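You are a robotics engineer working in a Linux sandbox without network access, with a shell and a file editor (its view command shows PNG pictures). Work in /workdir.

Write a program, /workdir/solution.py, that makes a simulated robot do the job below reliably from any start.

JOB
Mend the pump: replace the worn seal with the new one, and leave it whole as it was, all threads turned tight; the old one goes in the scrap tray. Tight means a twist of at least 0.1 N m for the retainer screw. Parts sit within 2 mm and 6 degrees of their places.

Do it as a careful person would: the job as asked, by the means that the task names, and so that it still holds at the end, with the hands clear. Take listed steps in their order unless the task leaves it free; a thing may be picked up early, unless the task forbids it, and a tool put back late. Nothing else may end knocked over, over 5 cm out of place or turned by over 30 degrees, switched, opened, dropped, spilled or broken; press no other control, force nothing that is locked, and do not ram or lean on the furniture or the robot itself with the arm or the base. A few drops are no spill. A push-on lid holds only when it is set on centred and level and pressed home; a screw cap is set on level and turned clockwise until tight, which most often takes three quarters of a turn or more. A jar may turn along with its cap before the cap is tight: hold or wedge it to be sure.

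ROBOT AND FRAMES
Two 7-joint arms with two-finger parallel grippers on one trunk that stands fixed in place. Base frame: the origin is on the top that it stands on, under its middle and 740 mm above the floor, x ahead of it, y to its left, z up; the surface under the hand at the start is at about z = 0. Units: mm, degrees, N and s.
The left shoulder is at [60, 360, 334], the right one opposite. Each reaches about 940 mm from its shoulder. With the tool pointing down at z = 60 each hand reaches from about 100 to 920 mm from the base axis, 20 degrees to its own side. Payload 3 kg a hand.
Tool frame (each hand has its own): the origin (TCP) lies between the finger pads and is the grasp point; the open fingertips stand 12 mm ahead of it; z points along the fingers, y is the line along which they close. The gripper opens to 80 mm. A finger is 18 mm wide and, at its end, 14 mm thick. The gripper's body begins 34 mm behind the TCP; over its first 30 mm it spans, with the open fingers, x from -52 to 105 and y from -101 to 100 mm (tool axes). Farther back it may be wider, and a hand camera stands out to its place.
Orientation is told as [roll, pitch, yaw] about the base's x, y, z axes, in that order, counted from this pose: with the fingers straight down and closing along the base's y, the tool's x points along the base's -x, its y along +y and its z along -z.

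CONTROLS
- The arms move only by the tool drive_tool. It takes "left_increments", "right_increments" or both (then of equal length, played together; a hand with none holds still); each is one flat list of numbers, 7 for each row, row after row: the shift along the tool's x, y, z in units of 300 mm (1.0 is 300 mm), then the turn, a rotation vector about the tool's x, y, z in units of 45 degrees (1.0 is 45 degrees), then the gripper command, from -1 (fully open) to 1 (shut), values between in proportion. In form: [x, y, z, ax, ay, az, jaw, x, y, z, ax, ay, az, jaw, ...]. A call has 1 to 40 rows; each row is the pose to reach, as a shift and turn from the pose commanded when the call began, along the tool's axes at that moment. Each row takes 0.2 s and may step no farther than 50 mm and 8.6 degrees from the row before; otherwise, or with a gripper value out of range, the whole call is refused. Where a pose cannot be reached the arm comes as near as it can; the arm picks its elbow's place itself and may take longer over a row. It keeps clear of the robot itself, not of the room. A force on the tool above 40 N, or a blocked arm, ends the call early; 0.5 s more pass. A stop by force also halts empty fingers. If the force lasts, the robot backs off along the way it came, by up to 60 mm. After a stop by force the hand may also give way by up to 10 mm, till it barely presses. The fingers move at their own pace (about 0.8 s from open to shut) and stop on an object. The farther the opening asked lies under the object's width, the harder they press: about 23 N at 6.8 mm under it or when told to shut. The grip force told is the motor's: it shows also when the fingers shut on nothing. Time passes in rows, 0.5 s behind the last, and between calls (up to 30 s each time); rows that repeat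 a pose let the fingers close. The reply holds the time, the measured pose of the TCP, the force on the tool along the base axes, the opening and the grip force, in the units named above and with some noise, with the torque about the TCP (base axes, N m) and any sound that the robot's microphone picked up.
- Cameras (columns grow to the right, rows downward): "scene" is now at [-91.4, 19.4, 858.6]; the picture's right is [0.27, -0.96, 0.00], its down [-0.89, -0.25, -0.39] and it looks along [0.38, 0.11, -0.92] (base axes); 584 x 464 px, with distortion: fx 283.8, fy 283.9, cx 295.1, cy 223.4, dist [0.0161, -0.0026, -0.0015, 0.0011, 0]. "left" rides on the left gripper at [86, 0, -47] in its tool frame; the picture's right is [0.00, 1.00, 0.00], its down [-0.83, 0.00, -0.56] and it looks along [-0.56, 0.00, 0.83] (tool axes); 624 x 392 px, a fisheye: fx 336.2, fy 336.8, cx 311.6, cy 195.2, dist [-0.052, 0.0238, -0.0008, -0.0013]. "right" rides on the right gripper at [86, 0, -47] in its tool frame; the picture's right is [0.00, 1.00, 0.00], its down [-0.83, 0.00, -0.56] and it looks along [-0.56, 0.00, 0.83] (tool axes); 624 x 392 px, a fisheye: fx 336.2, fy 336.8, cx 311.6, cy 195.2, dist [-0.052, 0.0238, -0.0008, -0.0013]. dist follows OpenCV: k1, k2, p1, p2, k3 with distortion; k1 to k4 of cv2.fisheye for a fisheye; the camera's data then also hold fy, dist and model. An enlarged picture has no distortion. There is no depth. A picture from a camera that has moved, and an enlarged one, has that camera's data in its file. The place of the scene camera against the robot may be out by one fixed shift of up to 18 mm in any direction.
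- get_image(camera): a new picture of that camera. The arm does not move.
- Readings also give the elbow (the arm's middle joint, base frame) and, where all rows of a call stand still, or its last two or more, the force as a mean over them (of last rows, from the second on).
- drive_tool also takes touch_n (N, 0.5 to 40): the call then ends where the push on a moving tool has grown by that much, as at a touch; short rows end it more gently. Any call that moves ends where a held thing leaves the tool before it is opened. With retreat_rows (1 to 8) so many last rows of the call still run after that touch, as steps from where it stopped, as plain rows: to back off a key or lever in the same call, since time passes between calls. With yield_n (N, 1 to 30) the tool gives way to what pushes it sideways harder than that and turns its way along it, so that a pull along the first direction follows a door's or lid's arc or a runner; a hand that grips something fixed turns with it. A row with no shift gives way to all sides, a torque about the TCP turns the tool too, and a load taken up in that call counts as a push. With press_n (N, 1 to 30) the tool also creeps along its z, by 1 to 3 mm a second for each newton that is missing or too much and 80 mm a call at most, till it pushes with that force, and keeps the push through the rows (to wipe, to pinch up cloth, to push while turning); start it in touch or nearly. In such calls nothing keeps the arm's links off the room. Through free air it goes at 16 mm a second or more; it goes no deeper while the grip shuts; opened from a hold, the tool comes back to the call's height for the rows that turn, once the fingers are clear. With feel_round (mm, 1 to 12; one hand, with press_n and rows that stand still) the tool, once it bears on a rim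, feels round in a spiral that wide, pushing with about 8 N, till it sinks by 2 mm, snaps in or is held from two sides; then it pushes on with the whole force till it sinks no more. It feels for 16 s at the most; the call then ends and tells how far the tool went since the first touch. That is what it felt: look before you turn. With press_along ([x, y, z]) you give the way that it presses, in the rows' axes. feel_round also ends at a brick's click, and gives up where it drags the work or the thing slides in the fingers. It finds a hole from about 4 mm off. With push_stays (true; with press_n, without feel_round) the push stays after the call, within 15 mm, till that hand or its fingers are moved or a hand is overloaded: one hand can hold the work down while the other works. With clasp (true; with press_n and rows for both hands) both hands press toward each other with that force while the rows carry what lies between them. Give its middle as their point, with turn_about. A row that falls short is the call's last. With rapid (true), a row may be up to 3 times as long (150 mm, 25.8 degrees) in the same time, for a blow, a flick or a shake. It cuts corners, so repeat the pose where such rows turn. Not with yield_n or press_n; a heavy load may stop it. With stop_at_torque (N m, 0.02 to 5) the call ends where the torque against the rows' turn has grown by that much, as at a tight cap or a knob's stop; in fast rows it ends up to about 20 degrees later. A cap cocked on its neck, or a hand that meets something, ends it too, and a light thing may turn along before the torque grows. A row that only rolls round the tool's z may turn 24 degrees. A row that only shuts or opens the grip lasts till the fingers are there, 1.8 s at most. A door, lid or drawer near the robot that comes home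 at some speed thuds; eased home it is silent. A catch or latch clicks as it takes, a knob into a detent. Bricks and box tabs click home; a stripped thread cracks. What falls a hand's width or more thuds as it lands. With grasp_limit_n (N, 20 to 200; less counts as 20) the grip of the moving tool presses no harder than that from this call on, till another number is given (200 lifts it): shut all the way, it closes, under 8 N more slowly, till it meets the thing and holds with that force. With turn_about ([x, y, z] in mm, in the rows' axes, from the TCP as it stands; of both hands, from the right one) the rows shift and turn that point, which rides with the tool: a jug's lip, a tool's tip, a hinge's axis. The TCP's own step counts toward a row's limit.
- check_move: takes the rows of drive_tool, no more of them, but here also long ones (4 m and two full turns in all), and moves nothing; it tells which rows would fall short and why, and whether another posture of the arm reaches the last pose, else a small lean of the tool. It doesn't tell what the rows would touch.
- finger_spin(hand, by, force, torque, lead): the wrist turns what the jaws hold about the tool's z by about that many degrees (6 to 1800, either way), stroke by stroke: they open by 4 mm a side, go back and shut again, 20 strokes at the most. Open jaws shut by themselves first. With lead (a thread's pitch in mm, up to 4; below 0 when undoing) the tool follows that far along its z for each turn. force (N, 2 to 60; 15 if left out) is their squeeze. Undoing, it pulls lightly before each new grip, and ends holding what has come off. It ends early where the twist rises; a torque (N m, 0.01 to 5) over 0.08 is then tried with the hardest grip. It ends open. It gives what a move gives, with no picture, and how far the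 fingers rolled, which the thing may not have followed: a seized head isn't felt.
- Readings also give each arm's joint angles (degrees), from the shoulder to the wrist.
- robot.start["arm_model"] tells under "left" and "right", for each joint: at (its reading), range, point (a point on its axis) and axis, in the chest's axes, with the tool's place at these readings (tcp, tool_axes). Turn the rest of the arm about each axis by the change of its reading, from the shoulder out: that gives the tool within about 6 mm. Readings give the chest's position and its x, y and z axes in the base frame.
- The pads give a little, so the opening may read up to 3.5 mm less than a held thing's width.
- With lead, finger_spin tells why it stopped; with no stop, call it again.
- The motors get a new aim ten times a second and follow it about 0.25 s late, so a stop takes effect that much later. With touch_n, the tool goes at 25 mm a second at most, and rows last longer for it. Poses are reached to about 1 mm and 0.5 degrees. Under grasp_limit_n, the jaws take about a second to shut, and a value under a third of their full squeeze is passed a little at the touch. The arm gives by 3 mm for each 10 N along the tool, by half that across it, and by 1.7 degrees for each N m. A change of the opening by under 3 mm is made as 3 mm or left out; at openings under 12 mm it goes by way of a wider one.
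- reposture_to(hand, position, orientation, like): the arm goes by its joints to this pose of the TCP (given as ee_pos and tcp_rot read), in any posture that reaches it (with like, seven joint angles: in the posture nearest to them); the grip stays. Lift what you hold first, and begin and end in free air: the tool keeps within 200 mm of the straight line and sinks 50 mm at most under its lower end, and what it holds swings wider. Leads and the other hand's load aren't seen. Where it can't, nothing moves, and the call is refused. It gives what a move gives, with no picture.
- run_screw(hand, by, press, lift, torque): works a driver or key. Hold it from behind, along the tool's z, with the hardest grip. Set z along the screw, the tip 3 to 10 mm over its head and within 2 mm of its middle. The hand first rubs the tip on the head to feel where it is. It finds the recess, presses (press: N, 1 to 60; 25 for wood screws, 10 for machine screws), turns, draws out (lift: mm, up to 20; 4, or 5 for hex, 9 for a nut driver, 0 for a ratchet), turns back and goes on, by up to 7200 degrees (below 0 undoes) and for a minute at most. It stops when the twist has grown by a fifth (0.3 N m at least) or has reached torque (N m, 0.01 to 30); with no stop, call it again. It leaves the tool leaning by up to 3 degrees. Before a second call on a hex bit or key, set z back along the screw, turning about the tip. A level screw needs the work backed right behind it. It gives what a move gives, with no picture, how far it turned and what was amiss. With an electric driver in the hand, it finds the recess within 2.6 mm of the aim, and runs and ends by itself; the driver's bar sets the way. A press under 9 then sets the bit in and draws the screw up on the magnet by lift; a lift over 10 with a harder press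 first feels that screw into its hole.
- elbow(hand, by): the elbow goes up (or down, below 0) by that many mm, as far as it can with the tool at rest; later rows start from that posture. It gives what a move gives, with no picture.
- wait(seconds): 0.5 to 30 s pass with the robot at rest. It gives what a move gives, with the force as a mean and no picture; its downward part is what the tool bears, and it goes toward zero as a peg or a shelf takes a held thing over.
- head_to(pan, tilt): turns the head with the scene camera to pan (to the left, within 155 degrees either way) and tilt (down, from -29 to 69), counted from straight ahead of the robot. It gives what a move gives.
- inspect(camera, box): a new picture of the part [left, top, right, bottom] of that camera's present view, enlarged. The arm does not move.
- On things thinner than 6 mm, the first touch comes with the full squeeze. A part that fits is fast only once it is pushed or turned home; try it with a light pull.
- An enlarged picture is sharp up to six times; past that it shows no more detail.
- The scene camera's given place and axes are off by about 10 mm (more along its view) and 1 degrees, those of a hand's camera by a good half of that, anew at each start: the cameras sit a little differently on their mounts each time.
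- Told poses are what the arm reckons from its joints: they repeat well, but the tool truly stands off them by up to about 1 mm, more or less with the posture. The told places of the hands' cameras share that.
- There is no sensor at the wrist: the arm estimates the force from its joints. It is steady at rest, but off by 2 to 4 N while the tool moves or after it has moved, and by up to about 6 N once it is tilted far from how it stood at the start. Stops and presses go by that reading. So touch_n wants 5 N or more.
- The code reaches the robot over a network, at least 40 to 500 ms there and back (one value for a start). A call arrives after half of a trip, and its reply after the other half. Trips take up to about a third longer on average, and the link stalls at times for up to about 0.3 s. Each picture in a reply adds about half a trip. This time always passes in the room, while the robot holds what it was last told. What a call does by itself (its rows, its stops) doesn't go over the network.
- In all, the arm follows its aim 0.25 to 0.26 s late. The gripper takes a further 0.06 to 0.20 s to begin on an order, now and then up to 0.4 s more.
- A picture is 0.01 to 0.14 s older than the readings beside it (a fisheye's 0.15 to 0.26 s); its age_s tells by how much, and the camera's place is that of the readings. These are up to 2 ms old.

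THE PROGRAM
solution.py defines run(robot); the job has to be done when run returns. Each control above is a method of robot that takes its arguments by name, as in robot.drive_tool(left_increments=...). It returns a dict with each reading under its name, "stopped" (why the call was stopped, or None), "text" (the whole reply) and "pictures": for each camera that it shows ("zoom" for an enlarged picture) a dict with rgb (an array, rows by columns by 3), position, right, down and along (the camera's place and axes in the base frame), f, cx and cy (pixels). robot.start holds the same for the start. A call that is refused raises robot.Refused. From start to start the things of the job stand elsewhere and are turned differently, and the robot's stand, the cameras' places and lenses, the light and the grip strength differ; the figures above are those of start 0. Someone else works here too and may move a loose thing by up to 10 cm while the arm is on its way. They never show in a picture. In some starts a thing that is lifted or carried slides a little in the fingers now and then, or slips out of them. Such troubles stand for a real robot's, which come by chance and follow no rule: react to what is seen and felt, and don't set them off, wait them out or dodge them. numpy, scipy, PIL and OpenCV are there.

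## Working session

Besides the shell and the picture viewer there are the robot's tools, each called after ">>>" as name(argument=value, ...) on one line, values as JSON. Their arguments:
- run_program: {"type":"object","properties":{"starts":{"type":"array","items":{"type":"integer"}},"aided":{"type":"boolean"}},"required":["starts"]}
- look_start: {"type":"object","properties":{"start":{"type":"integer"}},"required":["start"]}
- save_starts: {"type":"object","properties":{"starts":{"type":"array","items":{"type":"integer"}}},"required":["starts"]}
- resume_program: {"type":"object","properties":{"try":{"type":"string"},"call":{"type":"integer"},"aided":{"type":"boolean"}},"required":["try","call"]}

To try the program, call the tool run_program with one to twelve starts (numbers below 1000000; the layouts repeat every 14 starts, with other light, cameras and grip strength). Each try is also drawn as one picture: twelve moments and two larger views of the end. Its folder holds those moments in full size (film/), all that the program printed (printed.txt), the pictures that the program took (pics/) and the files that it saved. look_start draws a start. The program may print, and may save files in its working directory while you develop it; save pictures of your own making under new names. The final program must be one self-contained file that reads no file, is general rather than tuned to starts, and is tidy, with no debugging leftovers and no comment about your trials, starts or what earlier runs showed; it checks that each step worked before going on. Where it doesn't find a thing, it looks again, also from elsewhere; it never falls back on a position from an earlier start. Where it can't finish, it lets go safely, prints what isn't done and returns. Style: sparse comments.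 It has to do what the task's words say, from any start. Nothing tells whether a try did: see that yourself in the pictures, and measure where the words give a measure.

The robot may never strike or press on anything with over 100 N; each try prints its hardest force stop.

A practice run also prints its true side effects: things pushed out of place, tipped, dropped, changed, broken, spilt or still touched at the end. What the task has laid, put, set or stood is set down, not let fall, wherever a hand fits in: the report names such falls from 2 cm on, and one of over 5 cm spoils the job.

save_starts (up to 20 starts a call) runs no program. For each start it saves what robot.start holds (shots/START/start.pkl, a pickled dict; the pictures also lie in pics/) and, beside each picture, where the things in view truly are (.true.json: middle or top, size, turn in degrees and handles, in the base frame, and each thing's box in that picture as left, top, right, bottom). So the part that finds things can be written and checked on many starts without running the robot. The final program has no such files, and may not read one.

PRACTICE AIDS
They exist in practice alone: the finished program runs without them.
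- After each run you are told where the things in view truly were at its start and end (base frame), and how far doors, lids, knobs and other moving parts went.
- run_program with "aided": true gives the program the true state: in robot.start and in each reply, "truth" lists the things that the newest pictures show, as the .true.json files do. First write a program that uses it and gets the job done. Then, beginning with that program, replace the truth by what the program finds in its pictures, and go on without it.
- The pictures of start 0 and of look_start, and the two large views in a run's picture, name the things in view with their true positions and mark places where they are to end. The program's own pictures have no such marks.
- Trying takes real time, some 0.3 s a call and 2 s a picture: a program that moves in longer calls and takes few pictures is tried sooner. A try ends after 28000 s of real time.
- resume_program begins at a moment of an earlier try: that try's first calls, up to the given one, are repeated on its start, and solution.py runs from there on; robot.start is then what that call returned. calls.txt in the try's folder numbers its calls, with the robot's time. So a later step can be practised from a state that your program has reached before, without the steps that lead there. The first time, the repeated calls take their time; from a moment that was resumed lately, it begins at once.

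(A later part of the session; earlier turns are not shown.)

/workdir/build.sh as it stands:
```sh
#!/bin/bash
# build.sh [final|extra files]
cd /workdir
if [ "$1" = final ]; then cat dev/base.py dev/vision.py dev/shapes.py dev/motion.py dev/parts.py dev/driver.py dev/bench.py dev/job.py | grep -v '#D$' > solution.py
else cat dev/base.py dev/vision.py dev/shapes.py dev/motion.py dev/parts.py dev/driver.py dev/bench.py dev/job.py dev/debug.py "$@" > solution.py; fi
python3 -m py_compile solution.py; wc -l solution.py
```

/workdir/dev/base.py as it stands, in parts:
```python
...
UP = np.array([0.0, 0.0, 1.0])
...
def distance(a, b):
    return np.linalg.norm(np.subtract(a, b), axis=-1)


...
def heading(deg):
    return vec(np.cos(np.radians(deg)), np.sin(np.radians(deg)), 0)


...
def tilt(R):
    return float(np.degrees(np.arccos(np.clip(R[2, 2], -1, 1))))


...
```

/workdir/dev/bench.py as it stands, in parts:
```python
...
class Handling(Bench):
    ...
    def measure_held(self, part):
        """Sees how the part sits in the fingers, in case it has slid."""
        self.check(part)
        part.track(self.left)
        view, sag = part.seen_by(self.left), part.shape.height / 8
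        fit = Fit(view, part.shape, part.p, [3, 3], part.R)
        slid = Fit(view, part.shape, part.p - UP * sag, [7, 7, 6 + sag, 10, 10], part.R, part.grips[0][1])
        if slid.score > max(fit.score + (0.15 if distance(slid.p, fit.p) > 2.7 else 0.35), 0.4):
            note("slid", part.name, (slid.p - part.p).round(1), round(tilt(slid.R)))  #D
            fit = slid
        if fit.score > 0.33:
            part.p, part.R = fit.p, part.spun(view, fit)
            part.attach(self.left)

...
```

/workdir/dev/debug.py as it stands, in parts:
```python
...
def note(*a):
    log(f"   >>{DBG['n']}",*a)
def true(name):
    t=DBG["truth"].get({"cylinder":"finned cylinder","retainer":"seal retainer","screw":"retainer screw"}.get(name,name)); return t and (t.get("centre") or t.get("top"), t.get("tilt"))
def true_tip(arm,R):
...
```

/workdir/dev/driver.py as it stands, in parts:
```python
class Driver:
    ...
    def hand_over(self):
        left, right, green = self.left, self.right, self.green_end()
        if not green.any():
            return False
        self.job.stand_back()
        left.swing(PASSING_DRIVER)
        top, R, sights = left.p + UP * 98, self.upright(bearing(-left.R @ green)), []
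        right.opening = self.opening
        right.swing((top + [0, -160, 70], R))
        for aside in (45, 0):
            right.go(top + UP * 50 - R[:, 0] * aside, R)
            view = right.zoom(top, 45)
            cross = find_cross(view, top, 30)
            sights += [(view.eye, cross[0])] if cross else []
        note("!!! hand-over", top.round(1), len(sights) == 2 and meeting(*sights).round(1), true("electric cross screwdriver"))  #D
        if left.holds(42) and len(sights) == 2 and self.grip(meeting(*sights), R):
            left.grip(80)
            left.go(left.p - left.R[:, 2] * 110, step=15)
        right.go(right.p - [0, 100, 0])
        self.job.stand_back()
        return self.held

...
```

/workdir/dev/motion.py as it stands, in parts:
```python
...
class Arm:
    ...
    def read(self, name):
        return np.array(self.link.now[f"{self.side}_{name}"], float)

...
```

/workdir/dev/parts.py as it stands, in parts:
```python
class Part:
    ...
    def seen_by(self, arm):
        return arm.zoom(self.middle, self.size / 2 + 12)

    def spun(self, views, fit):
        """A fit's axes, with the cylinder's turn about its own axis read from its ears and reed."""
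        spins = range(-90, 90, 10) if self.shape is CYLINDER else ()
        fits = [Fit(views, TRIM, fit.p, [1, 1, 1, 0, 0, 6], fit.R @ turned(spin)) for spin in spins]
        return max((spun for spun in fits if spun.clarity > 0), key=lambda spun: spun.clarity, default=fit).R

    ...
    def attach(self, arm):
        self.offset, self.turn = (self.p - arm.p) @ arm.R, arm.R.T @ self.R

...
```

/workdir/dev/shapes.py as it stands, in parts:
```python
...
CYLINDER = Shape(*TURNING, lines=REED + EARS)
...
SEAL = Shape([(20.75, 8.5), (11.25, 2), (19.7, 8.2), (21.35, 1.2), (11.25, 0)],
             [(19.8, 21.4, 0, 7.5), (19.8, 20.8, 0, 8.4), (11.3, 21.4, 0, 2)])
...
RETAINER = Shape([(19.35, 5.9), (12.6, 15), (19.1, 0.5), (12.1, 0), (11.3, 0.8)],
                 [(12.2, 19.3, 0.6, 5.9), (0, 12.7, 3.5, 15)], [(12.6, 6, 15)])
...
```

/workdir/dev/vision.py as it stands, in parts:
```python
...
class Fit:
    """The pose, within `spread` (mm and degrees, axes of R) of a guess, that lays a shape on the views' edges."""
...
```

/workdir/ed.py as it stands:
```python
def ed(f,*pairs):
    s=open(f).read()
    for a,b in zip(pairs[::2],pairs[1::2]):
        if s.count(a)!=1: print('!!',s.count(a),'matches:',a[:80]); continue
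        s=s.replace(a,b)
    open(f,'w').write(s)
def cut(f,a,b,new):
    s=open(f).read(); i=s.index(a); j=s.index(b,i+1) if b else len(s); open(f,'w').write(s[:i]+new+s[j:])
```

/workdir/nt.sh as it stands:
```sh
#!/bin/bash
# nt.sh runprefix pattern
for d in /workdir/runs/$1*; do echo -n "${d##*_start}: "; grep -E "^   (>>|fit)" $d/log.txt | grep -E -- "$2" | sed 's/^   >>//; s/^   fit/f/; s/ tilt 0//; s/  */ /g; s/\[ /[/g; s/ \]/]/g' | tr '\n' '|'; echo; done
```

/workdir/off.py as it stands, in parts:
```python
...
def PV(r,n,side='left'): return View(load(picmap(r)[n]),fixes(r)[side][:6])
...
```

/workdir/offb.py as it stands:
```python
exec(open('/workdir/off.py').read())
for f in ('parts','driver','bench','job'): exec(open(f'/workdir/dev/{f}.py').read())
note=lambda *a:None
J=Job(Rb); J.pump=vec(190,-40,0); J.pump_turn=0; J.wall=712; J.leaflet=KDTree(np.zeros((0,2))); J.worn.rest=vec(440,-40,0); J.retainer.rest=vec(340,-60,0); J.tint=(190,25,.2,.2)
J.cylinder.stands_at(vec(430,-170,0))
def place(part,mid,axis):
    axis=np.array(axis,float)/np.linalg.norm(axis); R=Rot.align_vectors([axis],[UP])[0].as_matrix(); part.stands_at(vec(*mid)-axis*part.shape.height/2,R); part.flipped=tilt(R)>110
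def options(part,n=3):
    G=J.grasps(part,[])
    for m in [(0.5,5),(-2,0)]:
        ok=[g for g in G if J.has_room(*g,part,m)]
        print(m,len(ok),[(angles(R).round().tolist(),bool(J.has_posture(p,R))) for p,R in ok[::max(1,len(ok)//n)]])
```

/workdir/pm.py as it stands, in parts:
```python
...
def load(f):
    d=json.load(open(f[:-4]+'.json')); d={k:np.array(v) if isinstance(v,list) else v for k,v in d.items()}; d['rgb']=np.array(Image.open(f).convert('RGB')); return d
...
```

```bash
cd /workdir && cat slides.py | head -30; grep -h "install" runs/0[2-5]*/log.txt | awk '{$1="";print}' | python3 -c "
import sys,re
rows=[l.strip() for l in sys.stdin]
for name in ('new seal','retainer','cylinder'):
    z=sorted(float(r.split('[')[0].split()[-1]) for r in rows if name in r and '[' in r)
    print(name,len(z),z[:6],z[-10:])
"
```

```text
import re,glob,sys,numpy as np
exec(open('/workdir/dev/base.py').read())
for f in sorted(sum([glob.glob(f'runs/{a}*/log.txt') for a in sys.argv[1:]],[])):
    rel={}; out=[]; cur=None
    for l in open(f):
        m=re.match(r'(\d+) \w+ ([lr]) \S+ (\[.*?\]) (\[.*?\]).* g (\S+) (\S+) ',l)
        if m:
            n,h,p,e,g,gf=int(m[1]),m[2],np.array(eval(m[3])),eval(m[4]),float(m[5]),float(m[6]); cur=(h,p,frame(*e[::-1]),gf,l)
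            if gf<2: rel={k:v for k,v in rel.items() if k[0]!=h}
        elif re.match(r'\d+ ',l): cur=None
        if l.startswith('      T:') and cur and cur[3]>2:
            for it in l[9:].strip().split('; '):
                m=re.match(r'(.*?) \((\[.*?\]), (\S+), (\S+)\)',it)
                if not m or 'screw' in m[1][-6:]: continue
                d=(np.array(eval(m[2]))-cur[1])@cur[2]
                if np.linalg.norm(d[:2])>12 or abs(d[2])>(50 if 'elec' in m[1] else 18): continue
                k=(cur[0],m[1])
                if k in rel and np.linalg.norm(d-rel[k])>2.0: out.append(f'{n} {m[1]} {(d-rel[k]).round(1)} t{m[4]}'+('*' if 'touch_n' in cur[4] or 'press_n' in cur[4] else ''))
                rel[k]=d
    if out: print(f[5:-8],out[:5])
new seal 88 [-19.9, -10.8, -8.6, -6.1, -5.8, -5.6] [0.0, -0.0, 0.1, 0.1, 0.2, 0.2, 0.2, 0.2, 0.4, 0.5]
retainer 80 [-3.3, -2.6, -2.6, -2.3, -2.2, -2.2] [0.0, 0.1, 0.1, 0.1, 0.1, 0.2, 0.3, 0.4, 0.4, 0.6]
cylinder 77 [-1.0, -1.0, -0.9, -0.9, -0.9, -0.6] [0.3, 0.3, 0.4, 0.4, 0.4, 0.5, 0.5, 0.7, 1.4, 6.2]
```

```bash
cd /workdir && python3 slides.py 02 03 04 | cut -c1-260 | grep -v "^0.*\['[0-9]* electric[^,]*'\]$" | sed 's/electric cross/el/g; s/finned cylinde/cyl/g; s/seal retainer/ret/g' | python3 -c "
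import sys,re
for l in sys.stdin:
    it=[x for x in re.findall(r\"'(.*?)'\",l) if ' el ' not in x and not x.endswith('*')]
    if it: print(l.split()[0],it)
"
```

```text
020_start11 ['117 worn seal [0.3 0.1 4.6] t10']
021_start1 ['180 new seal [-0.3  0.8  3.3] t1']
023_start1 ['168 cyl [-0.7  2.1  0.9] t1', '169 cyl [ 1.5 -1.2 -0.5] t0']
024_start19 ['157 scrap tray [ -1.1   0.1 -10.9] t0']
024_start28 ['122 worn seal [1.2 2.3 0.3] t0']
031_start113 ['124 worn seal [-0.2  0.2  5.1] t10']
031_start114 ['132 worn seal [-0.5  0.4  5.5] t10']
031_start124 ['122 worn seal [-0.1  0.1  4.3] t10']
032_start1 ['69 cyl [0.1 0.4 4.1] t180']
032_start2 ['196 worn seal [-0.7 -0.1  5.1] t9']
032_start5 ['318 new seal [ 2.  -0.3  0.1] t10', '319 new seal [-2.7 -0.6 -0.5] t0']
034_start11 ['170 worn seal [-0.2 -0.1  3.2] t8']
034_start12 ['146 worn seal [1.8 1.2 0.8] t7']
034_start3 ['223 worn seal [0.9 1.7 0.6] t0']
035_start1 ['71 cyl [-1.5  1.4 -0.5] t180']
035_start2 ['182 worn seal [-0.6  0.2  3.7] t11']
035_start3 ['114 cyl [-1.8 -0.7  0.6] t5']
036_start130 ['125 worn seal [-0.  -0.8  3.8] t10']
044_start167 ['130 worn seal [ 0.9 -0.1  4.8] t3']
044_start169 ['107 ret [ 0.4  2.2 -0.1] t1']
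045_start193 ['123 worn seal [-0.2  0.1  2.1] t10']
```

```bash
cd /workdir && for r in 045_start194 044_start167; do grep -B9 -A9 'install new seal' runs/$r/log.txt | sed 's/ q \[[^]]*\]//' | cut -c1-230; echo; done
```

```text
   fit160 SEAL 6 [139.4 -87.6 154.3] [-0.7  1.4 -0.6] tilt 1 yaw -0.5 score 0.62
161 drive l 275.7 [139.9, -90.8, 158.8] [0.1, -10.6, 120.0] F [-0.5, 0.7, -0.2] Tz -0.08 g 42.2 5.0   
      T: new seal ([139.0, -88.0, 149.0], -165.0, 0)
162 drive l 276.7 [139.6, -91.0, 150.9] [0.2, -10.1, 120.0] F [-1.6, -0.2, -0.2] Tz -0.22 g 42.2 5.0   
      T: new seal ([139.0, -88.0, 141.0], -165.0, 0)
163 drive l 278.7 [140.1, -91.2, 146.0] [0.1, -10.6, 120.0] F [-1.6, 0.4, 1.0] Tz 0.06 g 42.2 5.0 {'touch_n': 6} stopped in row 7 (left hand): the force on the tool changed by as much as was asked; the commanded pose now li 
      T: new seal ([139.0, -89.0, 136.0], -164.0, 7)
164 drive l 284.2 [140.4, -90.8, 124.0] [0.3, -10.8, 119.5] F [-0.4, 0.2, 0.9] Tz -0.16 g 41.9 4.2 {'press_n': 10, 'feel_round': 3} stopped in row 10 (left hand): it sank and bears again, or is held from two sides; the commanded p
      T: new seal ([140.0, -89.0, 134.0], -162.0, 0)
   >>164 install new seal 2.1 -19.9 [ 0.6 -0. ]
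165 drive l 285.4 [140.3, -90.7, 124.0] [0.3, -10.8, 119.5] F [-0.7, 0.4, -0.3] Tz -0.15 g 60.8 0.0 {'grasp_limit_n': 200}  
      T: new seal ([140.0, -90.0, 134.0], -162.0, 0)
166 drive l 287.2 [140.8, -91.1, 171.9] [0.3, -10.8, 119.5] F [0.0, 0.8, -0.9] Tz -0.24 g 60.8 0.1   
167 inspect left
   fit167 SEAL 6 [139.9 -89.8 130.5] [0.1 0.1 0. ] tilt 0 yaw -0.1 score 0.54
   >>167 confirm new seal [  0.1   0.1 130.5]
168 check_move every row is in reach
169 drive l 290.2 [289.1, -109.0, 65.7] [0.0, 0.0, 120.0] F [0.4, 0.0, -0.3] Tz -0.05 g 44.9 0.1   
170 inspect left

   fit162 SEAL 6 [191.7 -39.7 157.6] [ 1.1 -0.3  1.3] tilt 1 yaw -0.5 score 0.62
163 drive l 302.4 [190.4, -39.8, 157.6] [0.0, -0.2, 120.1] F [0.4, 0.5, 1.3] Tz 0.03 g 42.2 9.4   
      T: new seal ([190.0, -40.0, 148.0], -155.0, 0)
164 drive l 303.5 [190.6, -40.2, 151.8] [-0.4, 0.3, 120.0] F [-0.3, -1.4, 1.4] Tz 0.07 g 42.2 9.4   
      T: new seal ([190.0, -41.0, 142.0], -155.0, 1)
165 drive l 305.8 [190.8, -40.6, 145.9] [0.0, -0.3, 120.1] F [-0.1, 1.0, 2.7] Tz 0.21 g 42.2 8.7 {'touch_n': 6} stopped in row 8 (left hand): the force on the tool changed by as much as was asked; the commanded pose now li 
      T: new seal ([190.0, -41.0, 136.0], -156.0, 6)
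166 drive l 311.3 [190.9, -40.0, 137.8] [-0.1, -0.1, 121.1] F [-0.6, -0.4, -0.3] Tz 0.02 g 42.0 8.0 {'press_n': 10, 'feel_round': 3} stopped in row 10 (left hand): it sank and bears again, or is held from two sides; the commanded 
      T: new seal ([190.0, -40.0, 134.0], -160.0, 0)
   >>166 install new seal 2.0 -6.1 [0.5 0.1]
167 drive l 312.6 [191.0, -40.1, 138.0] [-0.1, -0.1, 121.1] F [-0.7, -0.6, -0.2] Tz 0.02 g 60.9 0.1 {'grasp_limit_n': 200}  
168 drive l 314.5 [191.3, -39.4, 186.1] [-0.1, -0.1, 121.1] F [0.8, -0.2, -0.3] Tz -0.03 g 60.9 0.1   
169 inspect left
   fit169 SEAL 6 [191.1 -39.6 130.9] [0.3 0.6 0. ] tilt 0 yaw 0.1 score 0.67
   >>169 confirm new seal [  0.3   0.6 130.9]
170 check_move every row is in reach
171 drive l 318.1 [340.0, -60.2, 67.4] [0.2, 0.1, 120.2] F [0.2, -1.2, 1.4] Tz 0.04 g 44.0 0.0   
172 inspect left
   fit172 RETAINER 6 [340.4 -59.8   0.9] [ 0.3 -0.1  0. ] tilt 0 yaw -0.0 score 0.84
```

```bash
cd /workdir && python3 - <<'E'
from ed import *
ed('dev/bench.py','''        fit = Fit(view, part.shape, part.p, [3, 3], part.R)
''','''        fit = Fit(view, part.shape, part.p, [3, 3, 2], part.R)
        fit.p = fit.p - fit.R[:, 2] * ((fit.p - part.p) @ fit.R[:, 2]) / 2
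''','''        if slid.score > max(fit.score + (0.15 if distance(slid.p, fit.p) > 2.7 else 0.35), 0.4):''','''        if slid.score > max(fit.score + 0.1, 0.4):''')
E
grep -n -A16 'def measure_held' dev/bench.py; python3 - <<'E'
exec(open('offb.py').read())
h=heading(120)
for shape,name,piv in ((CYLINDER,'CYLINDER',22),(RETAINER,'RETAINER',11.8),(SEAL,'SEAL',4)):
  for r in sorted(glob.glob('runs/045_*'))[::2]:
    r=r[5:]; F=pickle.load(open(f'runs/{r}/fits.pkl','rb'))
    f=[f for f in F if f['shape']==name and list(f['spread'][:3])==[3,3,0]][-1]; v=PV(r,f['n']); R=f['args'][0]; out=[]
    for dz in (0,3,5.5):
        p=f['p']+UP*dz; sag=shape.height/8
        a=Fit(v,shape,p,[3,3,2],R); b=Fit(v,shape,p-UP*sag,[7,7,6+sag,10,10],R,piv)
        out.append(f"{(a.p-p)@h:4.1f} {(a.p-p)[2]:4.1f} {a.score:.2f} / {(b.p-p)@h:4.1f} {(b.p-p)[2]:4.1f} {b.score:.2f}")
    print(name,r[9:],' | '.join(out))
E
```

```text
326:    def measure_held(self, part):
327-        """Sees how the part sits in the fingers, in case it has slid."""
328-        self.check(part)
329-        part.track(self.left)
330-        view, sag = part.seen_by(self.left), part.shape.height / 8
331-        fit = Fit(view, part.shape, part.p, [3, 3, 2], part.R)
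332-        fit.p = fit.p - fit.R[:, 2] * ((fit.p - part.p) @ fit.R[:, 2]) / 2
333-        slid = Fit(view, part.shape, part.p - UP * sag, [7, 7, 6 + sag, 10, 10], part.R, part.grips[0][1])
334-        if slid.score > max(fit.score + 0.1, 0.4):
335-            note("slid", part.name, (slid.p - part.p).round(1), round(tilt(slid.R)))  #D
336-            fit = slid
337-        if fit.score > 0.33:
338-            part.p, part.R = fit.p, part.spun(view, fit)
339-            part.attach(self.left)
340-
341-    def lower(self, part, arm, p, R):
342-        """Brings the held part down by touch."""
CYLINDER 180 -0.5  1.1 0.65 /  0.2  1.2 0.71 | -0.5 -1.9 0.65 /  0.1 -1.8 0.71 |  1.0 -0.2 0.41 /  0.3 -4.4 0.71
CYLINDER 182  0.1 -0.1 0.69 /  0.3 -0.1 0.69 | -1.0 -2.0 0.48 /  0.6 -3.1 0.69 |  0.3  0.0 0.38 /  0.2 -5.6 0.69
CYLINDER 184 -0.6 -0.4 0.70 / -0.5 -0.4 0.71 | -2.4 -2.0 0.45 / -0.3 -3.5 0.71 |  0.1 -0.9 0.38 / -0.3 -6.0 0.71
CYLINDER 186 -1.0  0.6 0.64 / -0.6  0.7 0.62 | -1.5 -2.0 0.60 / -0.6 -2.2 0.63 |  0.4 -0.5 0.40 / -0.7 -4.8 0.64
CYLINDER 188 -0.3 -0.1 0.65 /  0.4 -0.1 0.71 | -1.6 -2.0 0.44 /  0.3 -3.1 0.71 |  0.6 -0.9 0.37 /  0.3 -5.8 0.71
CYLINDER 193 -0.5 -0.2 0.66 / -0.1 -0.1 0.69 | -2.4 -2.0 0.43 / -0.1 -3.1 0.69 |  0.8  0.8 0.38 / -0.0 -5.6 0.69
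RETAINER 180 -0.6  0.9 0.68 / -0.7  1.0 0.70 | -0.7 -2.0 0.68 / -0.7 -2.0 0.69 | -2.8 -2.0 0.34 / -0.7 -4.5 0.71
RETAINER 182  0.2 -0.1 0.64 /  0.3 -0.0 0.64 | -0.9 -2.0 0.41 /  0.3 -3.1 0.64 | -2.8 -2.0 0.27 /  0.4 -5.6 0.64
RETAINER 184  0.8 -0.2 0.65 /  0.7 -0.1 0.67 | -0.4 -2.0 0.40 /  0.6 -3.1 0.68 | -2.7 -2.0 0.22 /  0.7 -5.6 0.68
RETAINER 186 -0.4  0.8 0.63 / -0.4  0.8 0.63 | -0.7 -2.0 0.60 / -0.4 -2.2 0.63 | -1.6 -2.0 0.25 / -0.3 -4.7 0.63
RETAINER 188  0.0 -0.4 0.66 /  0.2 -0.5 0.69 | -1.3 -2.0 0.38 /  0.4 -3.7 0.70 | -1.6 -2.0 0.23 /  0.3 -6.1 0.70
RETAINER 193  0.2 -0.4 0.68 /  0.4 -0.5 0.70 | -1.4 -2.0 0.31 /  0.4 -3.5 0.70 | -2.2 -2.0 0.23 /  0.6 -6.1 0.69
SEAL 180 -0.0  0.7 0.63 / -0.0  0.7 0.64 | -0.6 -2.0 0.60 / -0.2 -2.3 0.64 |  2.6  1.6 0.24 /  0.1 -4.9 0.66
SEAL 182  0.1 -0.6 0.62 / -0.3 -0.2 0.64 | -1.3 -2.0 0.54 / -0.1 -3.4 0.64 | -3.8 -2.0 0.27 / -0.0 -6.0 0.64
SEAL 184 -0.0  0.1 0.55 /  0.3 -0.5 0.66 | -1.0 -2.0 0.47 /  0.6 -3.7 0.65 | -3.0 -2.0 0.18 /  0.4 -6.1 0.66
SEAL 186 -1.3  0.3 0.65 / -1.3  0.3 0.66 | -2.1 -2.0 0.55 / -1.5 -2.6 0.66 | -2.9 -2.0 0.21 / -1.3 -5.2 0.65
SEAL 188  0.8 -1.3 0.62 /  0.7 -1.3 0.66 | -1.4 -2.0 0.46 /  0.7 -4.2 0.67 | -3.1 -2.0 0.24 /  0.9 -6.8 0.65
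SEAL 193 -0.1 -1.1 0.68 / -0.1 -1.1 0.68 | -2.4 -2.0 0.45 / -0.1 -4.1 0.68 | -4.0 -1.7 0.16 / -0.2 -6.5 0.68
```

```bash
cd /workdir && python3 - <<'E'
from ed import *
s=open('dev/bench.py').read()
a=s.index("        view, sag = part.seen_by(self.left)"); b=s.index("            part.attach(self.left)\n\n    def lower")
s=s[:a]+'''        view, sag, axis = part.seen_by(self.left), part.shape.height / 8, part.R[:, 2]
        fit = Fit(view, part.shape, part.p - UP * sag, [7, 7, 6 + sag, 10, 10], part.R, part.grips[0][1])
        note("slid", part.name, (fit.p - part.p).round(1), round(tilt(fit.R), 1), round(fit.score, 2))  #D
        if fit.score > 0.4:
            part.p, part.R = fit.p - axis * np.clip((fit.p - part.p) @ axis, -0.7, 0.7), part.spun(view, fit)
'''+s[b:]
open('dev/bench.py','w').write(s)
E
./build.sh; cat ev.sh
```

```text
1716 solution.py
./nt.sh $1 '!!!|held' | sed -E 's/[0-9]+ held [a-z ]+ -?[01] [01] False\|//g; s/[0-9]+ !!! search[^|]*\|//g; s/(INJECT[^|]*)\|[0-9]+ !!! dropped[^|]*/\1/g; s/!!! //g; s/\.0([],])/\1/g; s/hand-over (True|False)[^|]*/HO \1/g'
grep -lE "hardest press|leant on" runs/$1*/log.txt
for f in runs/$1*/log.txt; do n=$(grep "passed its limit" $f | grep -oE '^[0-9]+' | tr '\n' ' '); [ -n "$n" ] && echo "force stop $f $n"; done; true
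```

>>> run_program(starts=[8400,8401,8402,8403,8404,8405,8406,8407,8410,8411,8412,8413], aided=true)

```text
start 8400: the program ran to its end; ended at 535 s after 289 calls; force stops 0; side effects: none; picture: runs/055_start8400/film.png
truly, at the start (base frame, mm): new seal middle [250.0, -260.0, 20.0], turned -90.0 degrees; finned cylinder middle [190.0, -40.0, 134.0], turned -90.0 degrees; scrap tray top [250.0, 600.0, 4.0], turned -180.0 degrees; cup seal leaflet middle [483.0, 404.0, 133.0], turned -93.0 degrees; electric cross screwdriver middle [211.0, 390.0, 159.0], turned -90.0 degrees
truly, at the end (base frame, mm): new seal middle [191.0, -40.0, 134.0], turned -156.0 degrees; seal retainer middle [190.0, -40.0, 139.0], turned -90.0 degrees; finned cylinder middle [191.0, -40.0, 134.0], turned -91.0 degrees; retainer screw middle [190.0, -40.0, 137.0], turned 46.0 degrees; worn seal middle [256.0, 600.0, 8.0], turned 150.0 degrees; scrap tray top [250.0, 600.0, 4.0], turned -180.0 degrees; electric cross screwdriver middle [211.0, 389.0, 159.0], turned -90.0 degrees; cup seal leaflet middle [483.0, 404.0, 133.0], turned -93.0 degrees
truly, parts that move: way bar (green end pushed in: it drives in; red: o slides from -5 (shut) to 5 (open) mm: -5 at the start, -5 to 5 on the way, -5 at the end; electric cross screwdriver shaft turns from 0 (shut) to 360 (open) degrees: -0 at the start, -0 to 5294.6 on the way, 3099.7 at the end
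The pump is mended.

start 8401: the program ran to its end; ended at 637 s after 316 calls; force stops 0; side effects: none; picture: runs/055_start8401/film.png
truly, at the start (base frame, mm): new seal middle [250.0, -260.0, 20.0], turned -90.0 degrees; finned cylinder middle [190.0, -40.0, 134.0], turned -90.0 degrees; scrap tray top [250.0, 600.0, 4.0], turned -180.0 degrees; cup seal leaflet middle [497.0, 444.0, 133.0], turned -79.0 degrees; electric cross screwdriver middle [211.0, 390.0, 159.0], turned -90.0 degrees
truly, at the end (base frame, mm): finned cylinder middle [189.0, -40.0, 134.0], turned -90.0 degrees; worn seal middle [255.0, 601.0, 8.0], turned 146.0 degrees; scrap tray top [250.0, 600.0, 4.0], turned -180.0 degrees; electric cross screwdriver middle [208.0, 390.0, 159.0], turned -90.0 degrees
truly, parts that move: way bar (green end pushed in: it drives in; red: o slides from -5 (shut) to 5 (open) mm: -5 at the start, -5 to 5 on the way, -5 at the end; electric cross screwdriver shaft turns from 0 (shut) to 360 (open) degrees: -0 at the start, -0 to 5697.7 on the way, 3454.3 at the end
The pump is mended.

start 8402: the program ran to its end; ended at 546 s after 287 calls; force stops 0; side effects: none; picture: runs/055_start8402/film.png
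truly, at the start (base frame, mm): new seal middle [250.0, -310.0, 20.0], turned -90.0 degrees; finned cylinder middle [190.0, -90.0, 134.0], turned -90.0 degrees; cup seal leaflet middle [473.0, 410.0, 133.0], turned -89.0 degrees
truly, at the end (base frame, mm): new seal middle [190.0, -90.0, 134.0], turned -154.0 degrees; seal retainer middle [190.0, -89.0, 139.0], turned -92.0 degrees; finned cylinder middle [190.0, -90.0, 134.0], turned -90.0 degrees; retainer screw middle [189.0, -90.0, 137.0], turned -59.0 degrees; worn seal middle [254.0, 546.0, 8.0], turned 147.0 degrees; scrap tray top [250.0, 550.0, 4.0], turned 180.0 degrees; electric cross screwdriver middle [212.0, 340.0, 159.0], turned -90.0 degrees; cup seal leaflet middle [473.0, 410.0, 133.0], turned -89.0 degrees; way bar (green end pushed in: it drives in; red: o middle [216.0, 340.0, 108.0], slid to -5.0 (shut -5.0, open 5.0)
truly, parts that move: way bar (green end pushed in: it drives in; red: o slides from -5 (shut) to 5 (open) mm: -5 at the start, -5 to 5 on the way, -5 at the end; electric cross screwdriver shaft turns from 0 (shut) to 360 (open) degrees: -0 at the start, -0 to 6629.8 on the way, 4423.7 at the end
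The pump is mended.

start 8403: the program ran to its end; ended at 564 s after 289 calls; force stops 0; side effects: none; picture: runs/055_start8403/film.png
truly, at the start (base frame, mm): new seal middle [250.0, -260.0, 20.0], turned -90.0 degrees; finned cylinder middle [190.0, -40.0, 134.0], turned -90.0 degrees; scrap tray top [250.0, 600.0, 4.0], turned -180.0 degrees; cup seal leaflet middle [492.0, 430.0, 133.0], turned -96.0 degrees; electric cross screwdriver middle [211.0, 390.0, 159.0], turned -90.0 degrees
truly, at the end (base frame, mm): new seal middle [190.0, -40.0, 134.0], turned -156.0 degrees; seal retainer middle [190.0, -41.0, 139.0], turned -92.0 degrees; finned cylinder middle [189.0, -41.0, 134.0], turned -90.0 degrees; retainer screw middle [190.0, -40.0, 137.0], turned 129.0 degrees; worn seal middle [256.0, 599.0, 8.0], turned 150.0 degrees; scrap tray top [250.0, 600.0, 4.0], turned 180.0 degrees; electric cross screwdriver middle [212.0, 391.0, 159.0], turned -90.0 degrees
truly, parts that move: way bar (green end pushed in: it drives in; red: o slides from -5 (shut) to 5 (open) mm: -5 at the start, -5 to 5 on the way, -5 at the end; electric cross screwdriver shaft turns from 0 (shut) to 360 (open) degrees: -0 at the start, -0 to 5751.1 on the way, 3509.9 at the end
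The pump is mended.

start 8404: the program ran to its end; ended at 582 s after 286 calls; force stops 0; side effects: none; picture: runs/055_start8404/film.png
truly, at the start (base frame, mm): new seal middle [250.0, -260.0, 20.0], turned -90.0 degrees; finned cylinder middle [190.0, -40.0, 134.0], turned -90.0 degrees; scrap tray top [250.0, 600.0, 4.0], turned -180.0 degrees; cup seal leaflet middle [514.0, 377.0, 133.0], turned -100.0 degrees; electric cross screwdriver middle [211.0, 390.0, 159.0], turned -90.0 degrees; way bar (green end pushed in: it drives in; red: o middle [216.0, 390.0, 108.0], slid to -5.0 (shut -5.0, open 5.0)
truly, at the end (base frame, mm): new seal middle [190.0, -40.0, 134.0], turned -158.0 degrees; seal retainer middle [190.0, -40.0, 139.0], turned -91.0 degrees; finned cylinder middle [190.0, -40.0, 134.0], turned -90.0 degrees; retainer screw middle [190.0, -40.0, 137.0], turned -82.0 degrees; worn seal middle [255.0, 599.0, 8.0], turned 149.0 degrees; scrap tray top [250.0, 600.0, 4.0], turned -180.0 degrees; electric cross screwdriver middle [213.0, 390.0, 159.0], turned -89.0 degrees; cup seal leaflet middle [514.0, 377.0, 133.0], turned -100.0 degrees
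truly, parts that move: way bar (green end pushed in: it drives in; red: o slides from -5 (shut) to 5 (open) mm: -5 at the start, -5 to 5 on the way, -5 at the end; electric cross screwdriver shaft turns from 0 (shut) to 360 (open) degrees: -0 at the start, -0 to 6606.2 on the way, 4347.4 at the end
The pump is mended.

start 8405: the program ran to its end; ended at 724 s after 366 calls; force stops 0; side effects: none; picture: runs/055_start8405/film.png
truly, at the start (base frame, mm): new seal middle [250.0, -260.0, 20.0], turned -90.0 degrees; finned cylinder middle [190.0, -40.0, 134.0], turned -90.0 degrees; scrap tray top [250.0, 600.0, 4.0], turned -180.0 degrees; cup seal leaflet middle [574.0, 384.0, 133.0], turned -91.0 degrees; electric cross screwdriver middle [211.0, 390.0, 159.0], turned -90.0 degrees; tool block middle [210.0, 390.0, 35.0], turned -90.0 degrees
truly, at the end (base frame, mm): new seal middle [190.0, -40.0, 134.0], turned -156.0 degrees; seal retainer middle [190.0, -40.0, 139.0], turned -91.0 degrees; finned cylinder middle [190.0, -40.0, 134.0], turned -90.0 degrees; worn seal middle [255.0, 599.0, 8.0], turned 149.0 degrees; scrap tray top [250.0, 600.0, 4.0], turned 180.0 degrees; electric cross screwdriver middle [212.0, 391.0, 159.0], turned -90.0 degrees; cup seal leaflet middle [574.0, 384.0, 133.0], turned -91.0 degrees
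truly, parts that move: way bar (green end pushed in: it drives in; red: o slides from -5 (shut) to 5 (open) mm: -5 at the start, -5 to 5 on the way, -5 at the end; electric cross screwdriver shaft turns from 0 (shut) to 360 (open) degrees: -0 at the start, -0 to 5133.3 on the way, 3056.6 at the end
The pump is mended.

start 8406: the program ran to its end; ended at 591 s after 286 calls; force stops 0; side effects: none; picture: runs/055_start8406/film.png
truly, at the start (base frame, mm): new seal middle [250.0, -260.0, 20.0], turned -90.0 degrees; finned cylinder middle [190.0, -40.0, 134.0], turned -90.0 degrees; cup seal leaflet middle [478.0, 365.0, 133.0], turned -103.0 degrees; electric cross screwdriver middle [211.0, 390.0, 159.0], turned -90.0 degrees
truly, at the end (base frame, mm): new seal middle [189.0, -41.0, 134.0], turned -155.0 degrees; seal retainer middle [190.0, -41.0, 139.0], turned -91.0 degrees; finned cylinder middle [190.0, -41.0, 134.0], turned -90.0 degrees; retainer screw middle [190.0, -40.0, 137.0], turned 108.0 degrees; worn seal middle [256.0, 599.0, 8.0], turned 150.0 degrees; scrap tray top [250.0, 600.0, 4.0], turned -180.0 degrees; cup seal leaflet middle [478.0, 365.0, 133.0], turned -103.0 degrees; electric cross screwdriver middle [208.0, 391.0, 159.0], turned -90.0 degrees
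truly, parts that move: way bar (green end pushed in: it drives in; red: o slides from -5 (shut) to 5 (open) mm: -5 at the start, -5 to 5 on the way, -5 at the end; electric cross screwdriver shaft turns from 0 (shut) to 360 (open) degrees: -0 at the start, -0 to 4996.2 on the way, 2772.3 at the end
The pump is mended.

start 8407: the program ran to its end; ended at 544 s after 288 calls; force stops 0; side effects: none; picture: runs/055_start8407/film.png
truly, at the start (base frame, mm): new seal middle [250.0, -260.0, 20.0], turned -90.0 degrees; finned cylinder middle [190.0, -40.0, 134.0], turned -90.0 degrees; scrap tray top [250.0, 600.0, 4.0], turned -180.0 degrees; cup seal leaflet middle [454.0, 336.0, 133.0], turned -80.0 degrees; electric cross screwdriver middle [211.0, 390.0, 159.0], turned -90.0 degrees
truly, at the end (base frame, mm): new seal middle [189.0, -40.0, 134.0], turned -156.0 degrees; seal retainer middle [190.0, -40.0, 139.0], turned -90.0 degrees; finned cylinder middle [189.0, -41.0, 134.0], turned -90.0 degrees; retainer screw middle [190.0, -40.0, 137.0], turned -153.0 degrees; worn seal middle [254.0, 600.0, 8.0], turned 150.0 degrees; scrap tray top [250.0, 600.0, 4.0], turned 180.0 degrees; cup seal leaflet middle [454.0, 336.0, 133.0], turned -80.0 degrees; electric cross screwdriver middle [212.0, 390.0, 159.0], turned -89.0 degrees
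truly, parts that move: way bar (green end pushed in: it drives in; red: o slides from -5 (shut) to 5 (open) mm: -5 at the start, -5 to 5 on the way, -5 at the end; electric cross screwdriver shaft turns from 0 (shut) to 360 (open) degrees: -0 at the start, -0 to 6178.6 on the way, 3955 at the end
The pump is mended.

start 8410: the program ran to its end; ended at 585 s after 285 calls; force stops 0; side effects: none; picture: runs/055_start8410/film.png
truly, at the start (base frame, mm): new seal middle [250.0, -260.0, 20.0], turned -90.0 degrees; finned cylinder middle [190.0, -40.0, 134.0], turned -90.0 degrees; scrap tray top [250.0, 600.0, 4.0], turned 180.0 degrees; cup seal leaflet middle [513.0, 336.0, 133.0], turned -84.0 degrees; electric cross screwdriver middle [211.0, 390.0, 159.0], turned -90.0 degrees; returned twin pump middle [181.0, 20.0, 120.0], turned -90.0 degrees
truly, at the end (base frame, mm): new seal middle [190.0, -40.0, 134.0], turned -156.0 degrees; seal retainer middle [190.0, -41.0, 139.0], turned -90.0 degrees; finned cylinder middle [190.0, -40.0, 134.0], turned -90.0 degrees; retainer screw middle [190.0, -40.0, 137.0], turned 168.0 degrees; worn seal middle [255.0, 599.0, 8.0], turned 148.0 degrees; scrap tray top [250.0, 600.0, 4.0], turned 180.0 degrees; cup seal leaflet middle [513.0, 336.0, 133.0], turned -84.0 degrees; electric cross screwdriver middle [211.0, 391.0, 159.0], turned -90.0 degrees
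truly, parts that move: way bar (green end pushed in: it drives in; red: o slides from -5 (shut) to 5 (open) mm: -5 at the start, -5 to 5 on the way, -5 at the end; electric cross screwdriver shaft turns from 0 (shut) to 360 (open) degrees: -0 at the start, -0 to 6498.8 on the way, 4274.6 at the end
The pump is mended.

start 8411: the program ran to its end; ended at 609 s after 325 calls; force stops 0; side effects: none; picture: runs/055_start8411/film.png
truly, at the start (base frame, mm): new seal middle [250.0, -310.0, 20.0], turned -90.0 degrees; finned cylinder middle [190.0, -90.0, 134.0], turned -90.0 degrees; scrap tray top [250.0, 550.0, 4.0], turned -180.0 degrees; cup seal leaflet middle [522.0, 214.0, 133.0], turned -77.0 degrees; electric cross screwdriver middle [211.0, 340.0, 159.0], turned -90.0 degrees; tool block middle [210.0, 340.0, 35.0], turned -90.0 degrees; returned twin pump middle [181.0, -30.0, 120.0], turned -90.0 degrees
truly, at the end (base frame, mm): new seal middle [191.0, -90.0, 134.0], turned -164.0 degrees; seal retainer middle [191.0, -90.0, 139.0], turned -105.0 degrees; finned cylinder middle [191.0, -91.0, 134.0], turned -90.0 degrees; retainer screw middle [191.0, -90.0, 137.0], turned -81.0 degrees; worn seal middle [252.0, 548.0, 8.0], turned 147.0 degrees; scrap tray top [250.0, 550.0, 4.0], turned 180.0 degrees; cup seal leaflet middle [522.0, 214.0, 133.0], turned -77.0 degrees; electric cross screwdriver middle [212.0, 338.0, 159.0], turned -90.0 degrees; way bar (green end pushed in: it drives in; red: o middle [216.0, 339.0, 108.0], slid to -5.0 (shut -5.0, open 5.0)
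truly, parts that move: way bar (green end pushed in: it drives in; red: o slides from -5 (shut) to 5 (open) mm: -5 at the start, -5 to 5 on the way, -5 at the end; electric cross screwdriver shaft turns from 0 (shut) to 360 (open) degrees: -0 at the start, -0 to 4432.9 on the way, 2101.2 at the end
The pump is mended.

start 8412: the program ran to its end; ended at 639 s after 318 calls; force stops 0; side effects: none; picture: runs/055_start8412/film.png
truly, at the start (base frame, mm): new seal middle [200.0, -310.0, 20.0], turned -90.0 degrees; finned cylinder middle [140.0, -90.0, 134.0], turned -90.0 degrees; cup seal leaflet middle [404.0, 323.0, 133.0], turned -104.0 degrees; electric cross screwdriver middle [199.0, 333.0, 159.0], turned -101.0 degrees; tool block middle [201.0, 332.0, 35.0], turned -104.0 degrees
truly, at the end (base frame, mm): new seal middle [140.0, -91.0, 134.0], turned -164.0 degrees; seal retainer middle [139.0, -91.0, 139.0], turned -91.0 degrees; finned cylinder middle [140.0, -91.0, 134.0], turned -90.0 degrees; retainer screw middle [140.0, -90.0, 137.0], turned -6.0 degrees; worn seal middle [201.0, 547.0, 8.0], turned 149.0 degrees; scrap tray top [200.0, 550.0, 4.0], turned 180.0 degrees; electric cross screwdriver middle [203.0, 328.0, 159.0], turned -102.0 degrees; cup seal leaflet middle [404.0, 323.0, 133.0], turned -104.0 degrees; way bar (green end pushed in: it drives in; red: o middle [207.0, 329.0, 108.0], slid to -5.0 (shut -5.0, open 5.0)
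truly, parts that move: way bar (green end pushed in: it drives in; red: o slides from -5 (shut) to 5 (open) mm: -5 at the start, -5 to 5 on the way, -5 at the end; electric cross screwdriver shaft turns from 0 (shut) to 360 (open) degrees: -0 at the start, -0 to 4907.6 on the way, 2663.8 at the end
The pump is mended.

start 8413: the program ran to its end; ended at 554 s after 289 calls; force stops 0; side effects: none; picture: runs/055_start8413/film.png
truly, at the start (base frame, mm): new seal middle [250.0, -260.0, 20.0], turned -90.0 degrees; finned cylinder middle [190.0, -40.0, 134.0], turned -90.0 degrees; scrap tray top [250.0, 600.0, 4.0], turned -180.0 degrees; cup seal leaflet middle [466.0, 429.0, 133.0], turned -104.0 degrees; electric cross screwdriver middle [211.0, 390.0, 159.0], turned -90.0 degrees
truly, at the end (base frame, mm): new seal middle [190.0, -40.0, 134.0], turned -156.0 degrees; seal retainer middle [190.0, -41.0, 139.0], turned -91.0 degrees; finned cylinder middle [190.0, -41.0, 134.0], turned -90.0 degrees; retainer screw middle [190.0, -40.0, 137.0], turned 81.0 degrees; worn seal middle [254.0, 598.0, 8.0], turned 149.0 degrees; scrap tray top [250.0, 600.0, 4.0], turned -180.0 degrees; electric cross screwdriver middle [213.0, 388.0, 159.0], turned -90.0 degrees
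truly, parts that move: way bar (green end pushed in: it drives in; red: o slides from -5 (shut) to 5 (open) mm: -5 at the start, -5 to 5 on the way, -5 at the end; electric cross screwdriver shaft turns from 0 (shut) to 360 (open) degrees: -0 at the start, -0 to 5661.7 on the way, 3360.5 at the end
The pump is mended.
```

```bash
cd /workdir && ./ev.sh 055 | cut -c1-300; ./nt.sh 055 'install|slid' | sed -E 's/[0-9]+ (install|slid) //g; s/new seal/S/g; s/retainer/R/g; s/cylinder/C/g; s/  +/ /g' | cut -c1-260; ./nt.sh 055 'screw [-0-9]' | sed -E 's/\([^()]*\) \(/(/g; s/\([^()]*\) \(/(/g' | cut -c1-200
```

```text
8400: 
8401: 152 grasp failed new seal [-0. -0.1 -0.3]|282 dropped cylinder [429.9 -168.4 87.5]|294 found cylinder [432.2 -168.9 23.9] 0 0.79 ([431, -169, 24], 0)|
8402: 
8403: 
8404: 
8405: 250 dropped driver [401.5 -81.3 483.7]|276 green [0 -32 0] [0 16 0] [16 0 0]|286 hand-over [460. -39.9 523.1] [461.1 -40. 517.7] ([460, -40, 452], 0)|332 dropped cylinder [423.8 -167.5 189.8]|344 found cylinder [409.8 -169.7 24.9] 1 0.7 ([408, -170, 24], 0)|
8406: 
8407: 
8410: 
8411: 42 dropped cylinder [189.3 -89.5 198.2]|55 found cylinder [188. -86.2 133.1] 10 0.64 ([190, -90, 134], 0)|67 held cylinder -9 0 False|
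8412: 186 held new seal -10 0 False|
8413: 
8400: S [-0.1 0.9 -0.2] 0.2 0.61|S -0.1 [0.3 -0.4]|R [-0.8 0.5 0.3] 0.6 0.6|R -0.1 -0.9 [0.1 0.1]|C [-0.1 -0. -0.6] 0.8 0.57|C 0.1 -0.2 [0.4 0.1]|
8401: S [0.6 0. 0.7] 0.6 0.63|S 0.0 [0.2 -0.3]|R [1.3 -0.4 1.5] 0.6 0.69|R 1.3 -1.0 [0.1 -0.5]|C [0.9 -0.3 1.2] 0.3 0.69|C 0.8 0.6 [0.4 -0.5]|
8402: S [-0.8 -0.1 -0.9] 0.7 0.64|S -0.2 [-0.2 -0.5]|R [-1. 0.5 -0.5] 0.6 0.67|R 4.9 2.7 -1.9 [-0.9 2.8]|C [-0.4 0.6 -0.5] 0.2 0.61|C 25.2 -0.4 [-0.2 -0.1]|
8403: S [0.2 -0.3 -0.1] 0.2 0.7|S -0.4 [-0.1 -0.5]|R [0.2 -0.4 -0.4] 0.4 0.7|R -0.5 -0.8 [0.2 -0.3]|C [-0.9 0.4 0.1] 0.9 0.5|C 0.1 -0.2 [-0.6 0.]|
8404: S [-1.1 0.8 -1.1] 0.3 0.7|S 0.2 [0.6 -0.2]|R [-0.6 0.1 -0.5] 0.4 0.64|R 0.8 0.3 [-0.1 -0.]|C [-0.8 0.6 -0.6] 0.3 0.58|C 0.6 0.4 [0.3 0.2]|
8405: S [0.5 0.5 -0.5] 0.7 0.65|S -0.5 [-0.1 -0.3]|R [-0.5 0.3 0.1] 0.2 0.64|R -0.1 -0.2 [-0.5 0.5]|C [0.3 0.9 -0.4] 0.4 0.51|C 0.3 -0.2 [-0.3 -0.5]|
8406: S [0.6 1.9 -0.8] 0.8 0.62|S -0.7 [0.1 -0.2]|R [0.3 0.6 -0.3] 0.2 0.58|R 5.3 -0.7 [-0.5 0.7]|C [0.6 0.3 -0.6] 0.6 0.56|C 8.5 -0.4 [-0.4 0.4]|
8407: S [-0.3 -0.5 -0.3] 0.1 0.68|S -1.1 [0.5 -0.4]|R [0. -0.7 0.2] 0.3 0.66|R -0.1 -0.2 [-0.1 -0.6]|C [-0.3 0.1 0.2] 0.7 0.5|C -0.1 -0.2 [-0.5 -0.2]|
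8410: S [0.8 0.3 0.9] 1.3 0.66|S -0.2 [0.5 -0.6]|R [0.5 0.2 0.5] 0.9 0.6|R -0.2 -0.3 [-0.1 -0.7]|C [0.9 -0.3 1.2] 0.6 0.59|C 0.4 0.2 [0.6 -0.8]|
8411: S [-1.1 0.2 -0.8] 0.6 0.67|S 3.0 -5.6 [-0.2 -1.2]|R [-0.9 -0.2 0.2] 0.7 0.59|R 3.9 2.4 -2.1 [0.3 0.8]|C [-0.7 0.2 0.1] 0.6 0.47|C 0.1 -0.1 [-0.4 -0.1]|
8412: S [-0.4 0.2 -0.4] 0.2 0.62|S -0.3 [0.1 -0.3]|R [-0.1 -0. -0.2] 0.3 0.66|R 3.3 -1.7 [0.1 0.4]|C [-0.3 0. -0.] 0.2 0.59|C 8.6 -0.0 [0.5 0.3]|
8413: S [-0.4 -0.6 0.5] 0.5 0.68|S -0.5 [0.1 0.1]|R [-0.7 -0.8 1.] 0.6 0.65|R 0.1 -0.5 [-0.2 -0.5]|C [-0.2 -1.1 1.] 0.3 0.63|C -0.0 -0.1 [0.3 -0.4]|
8400: 85 screw -2.7 (3.1, -0.05, 0) 155.8 [-0.4 1.1]|216 screw -2.8 (-8.9, 0.33, 1) 149.8 [0.2 0.7]|
8401: 82 screw -2.3 (3.6, -0.17, 0) 156.3 [0.4 0.5]|222 screw -1.7 (-8.7, 0.27, 1) 150.0 [-0.5 0.7]|
8402: 82 screw -2.8 (3.2, -0.02, 0) 155.9 [0.2 0.2]|215 screw -2.7 (-9.0, 0.33, 1) 149.7 [0.2 0.8]|
8403: 82 screw -1.8 (3.0, 0.07, 0) 155.7 [0.7 0.6]|217 screw -2.3 (-9.2, 0.43, 1) 149.5 [0.7 0.6]|
8404: 83 screw -3.1 (3.0, 0.03, 0) 155.7 [0.2 0.2]|214 screw -2.1 (-9.1, 0.25, 1) 149.6 [0.5 0.9]|
8405: 82 screw -1.0 (3.3, 0.27, 0) 156.0 [0.2 0.7]|226 screw -2.0 (-8.7, 0.32, 1) 150.0 [0.2 0.9]|
8406: 82 screw -2.8 (3.0, 0.01, 0) 155.8 [0.5 0.8]|214 screw -2.6 (-9.0, 0.37, 1) 149.7 [-0.7 0.9]|
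8407: 82 screw -2.6 (3.1, -0.04, 0) 155.8 [0.1 0.9]|216 screw -2.7 (-8.9, 0.32, 1) 149.8 [0.3 0.5]|
8410: 84 screw -3.1 (2.5, -0.28, 0) 155.2 [0.3 0.8]|213 screw -3.3 (-9.5, 0.14, 1) 149.3 [0.8 0.2]|
8411: 105 screw -3.9 (2.1, 0.08, 0) 154.8 [0.2 0.8]|257 screw -3.0 (-10.0, 0.54, 1) 148.7 [0.2 0.1]|
8412: 83 screw -2.9 (3.1, 0.11, 0) 155.9 [-0.6 0.6]|246 screw -2.0 (-9.3, 0.29, 1) 149.4 [-0.1 1.1]|
8413: 82 screw -3.5 (2.6, 0.0, 0) 155.3 [-0.4 0.6]|217 screw -2.2 (-9.8, 0.29, 1) 149.0 [0.2 0.1]|
```

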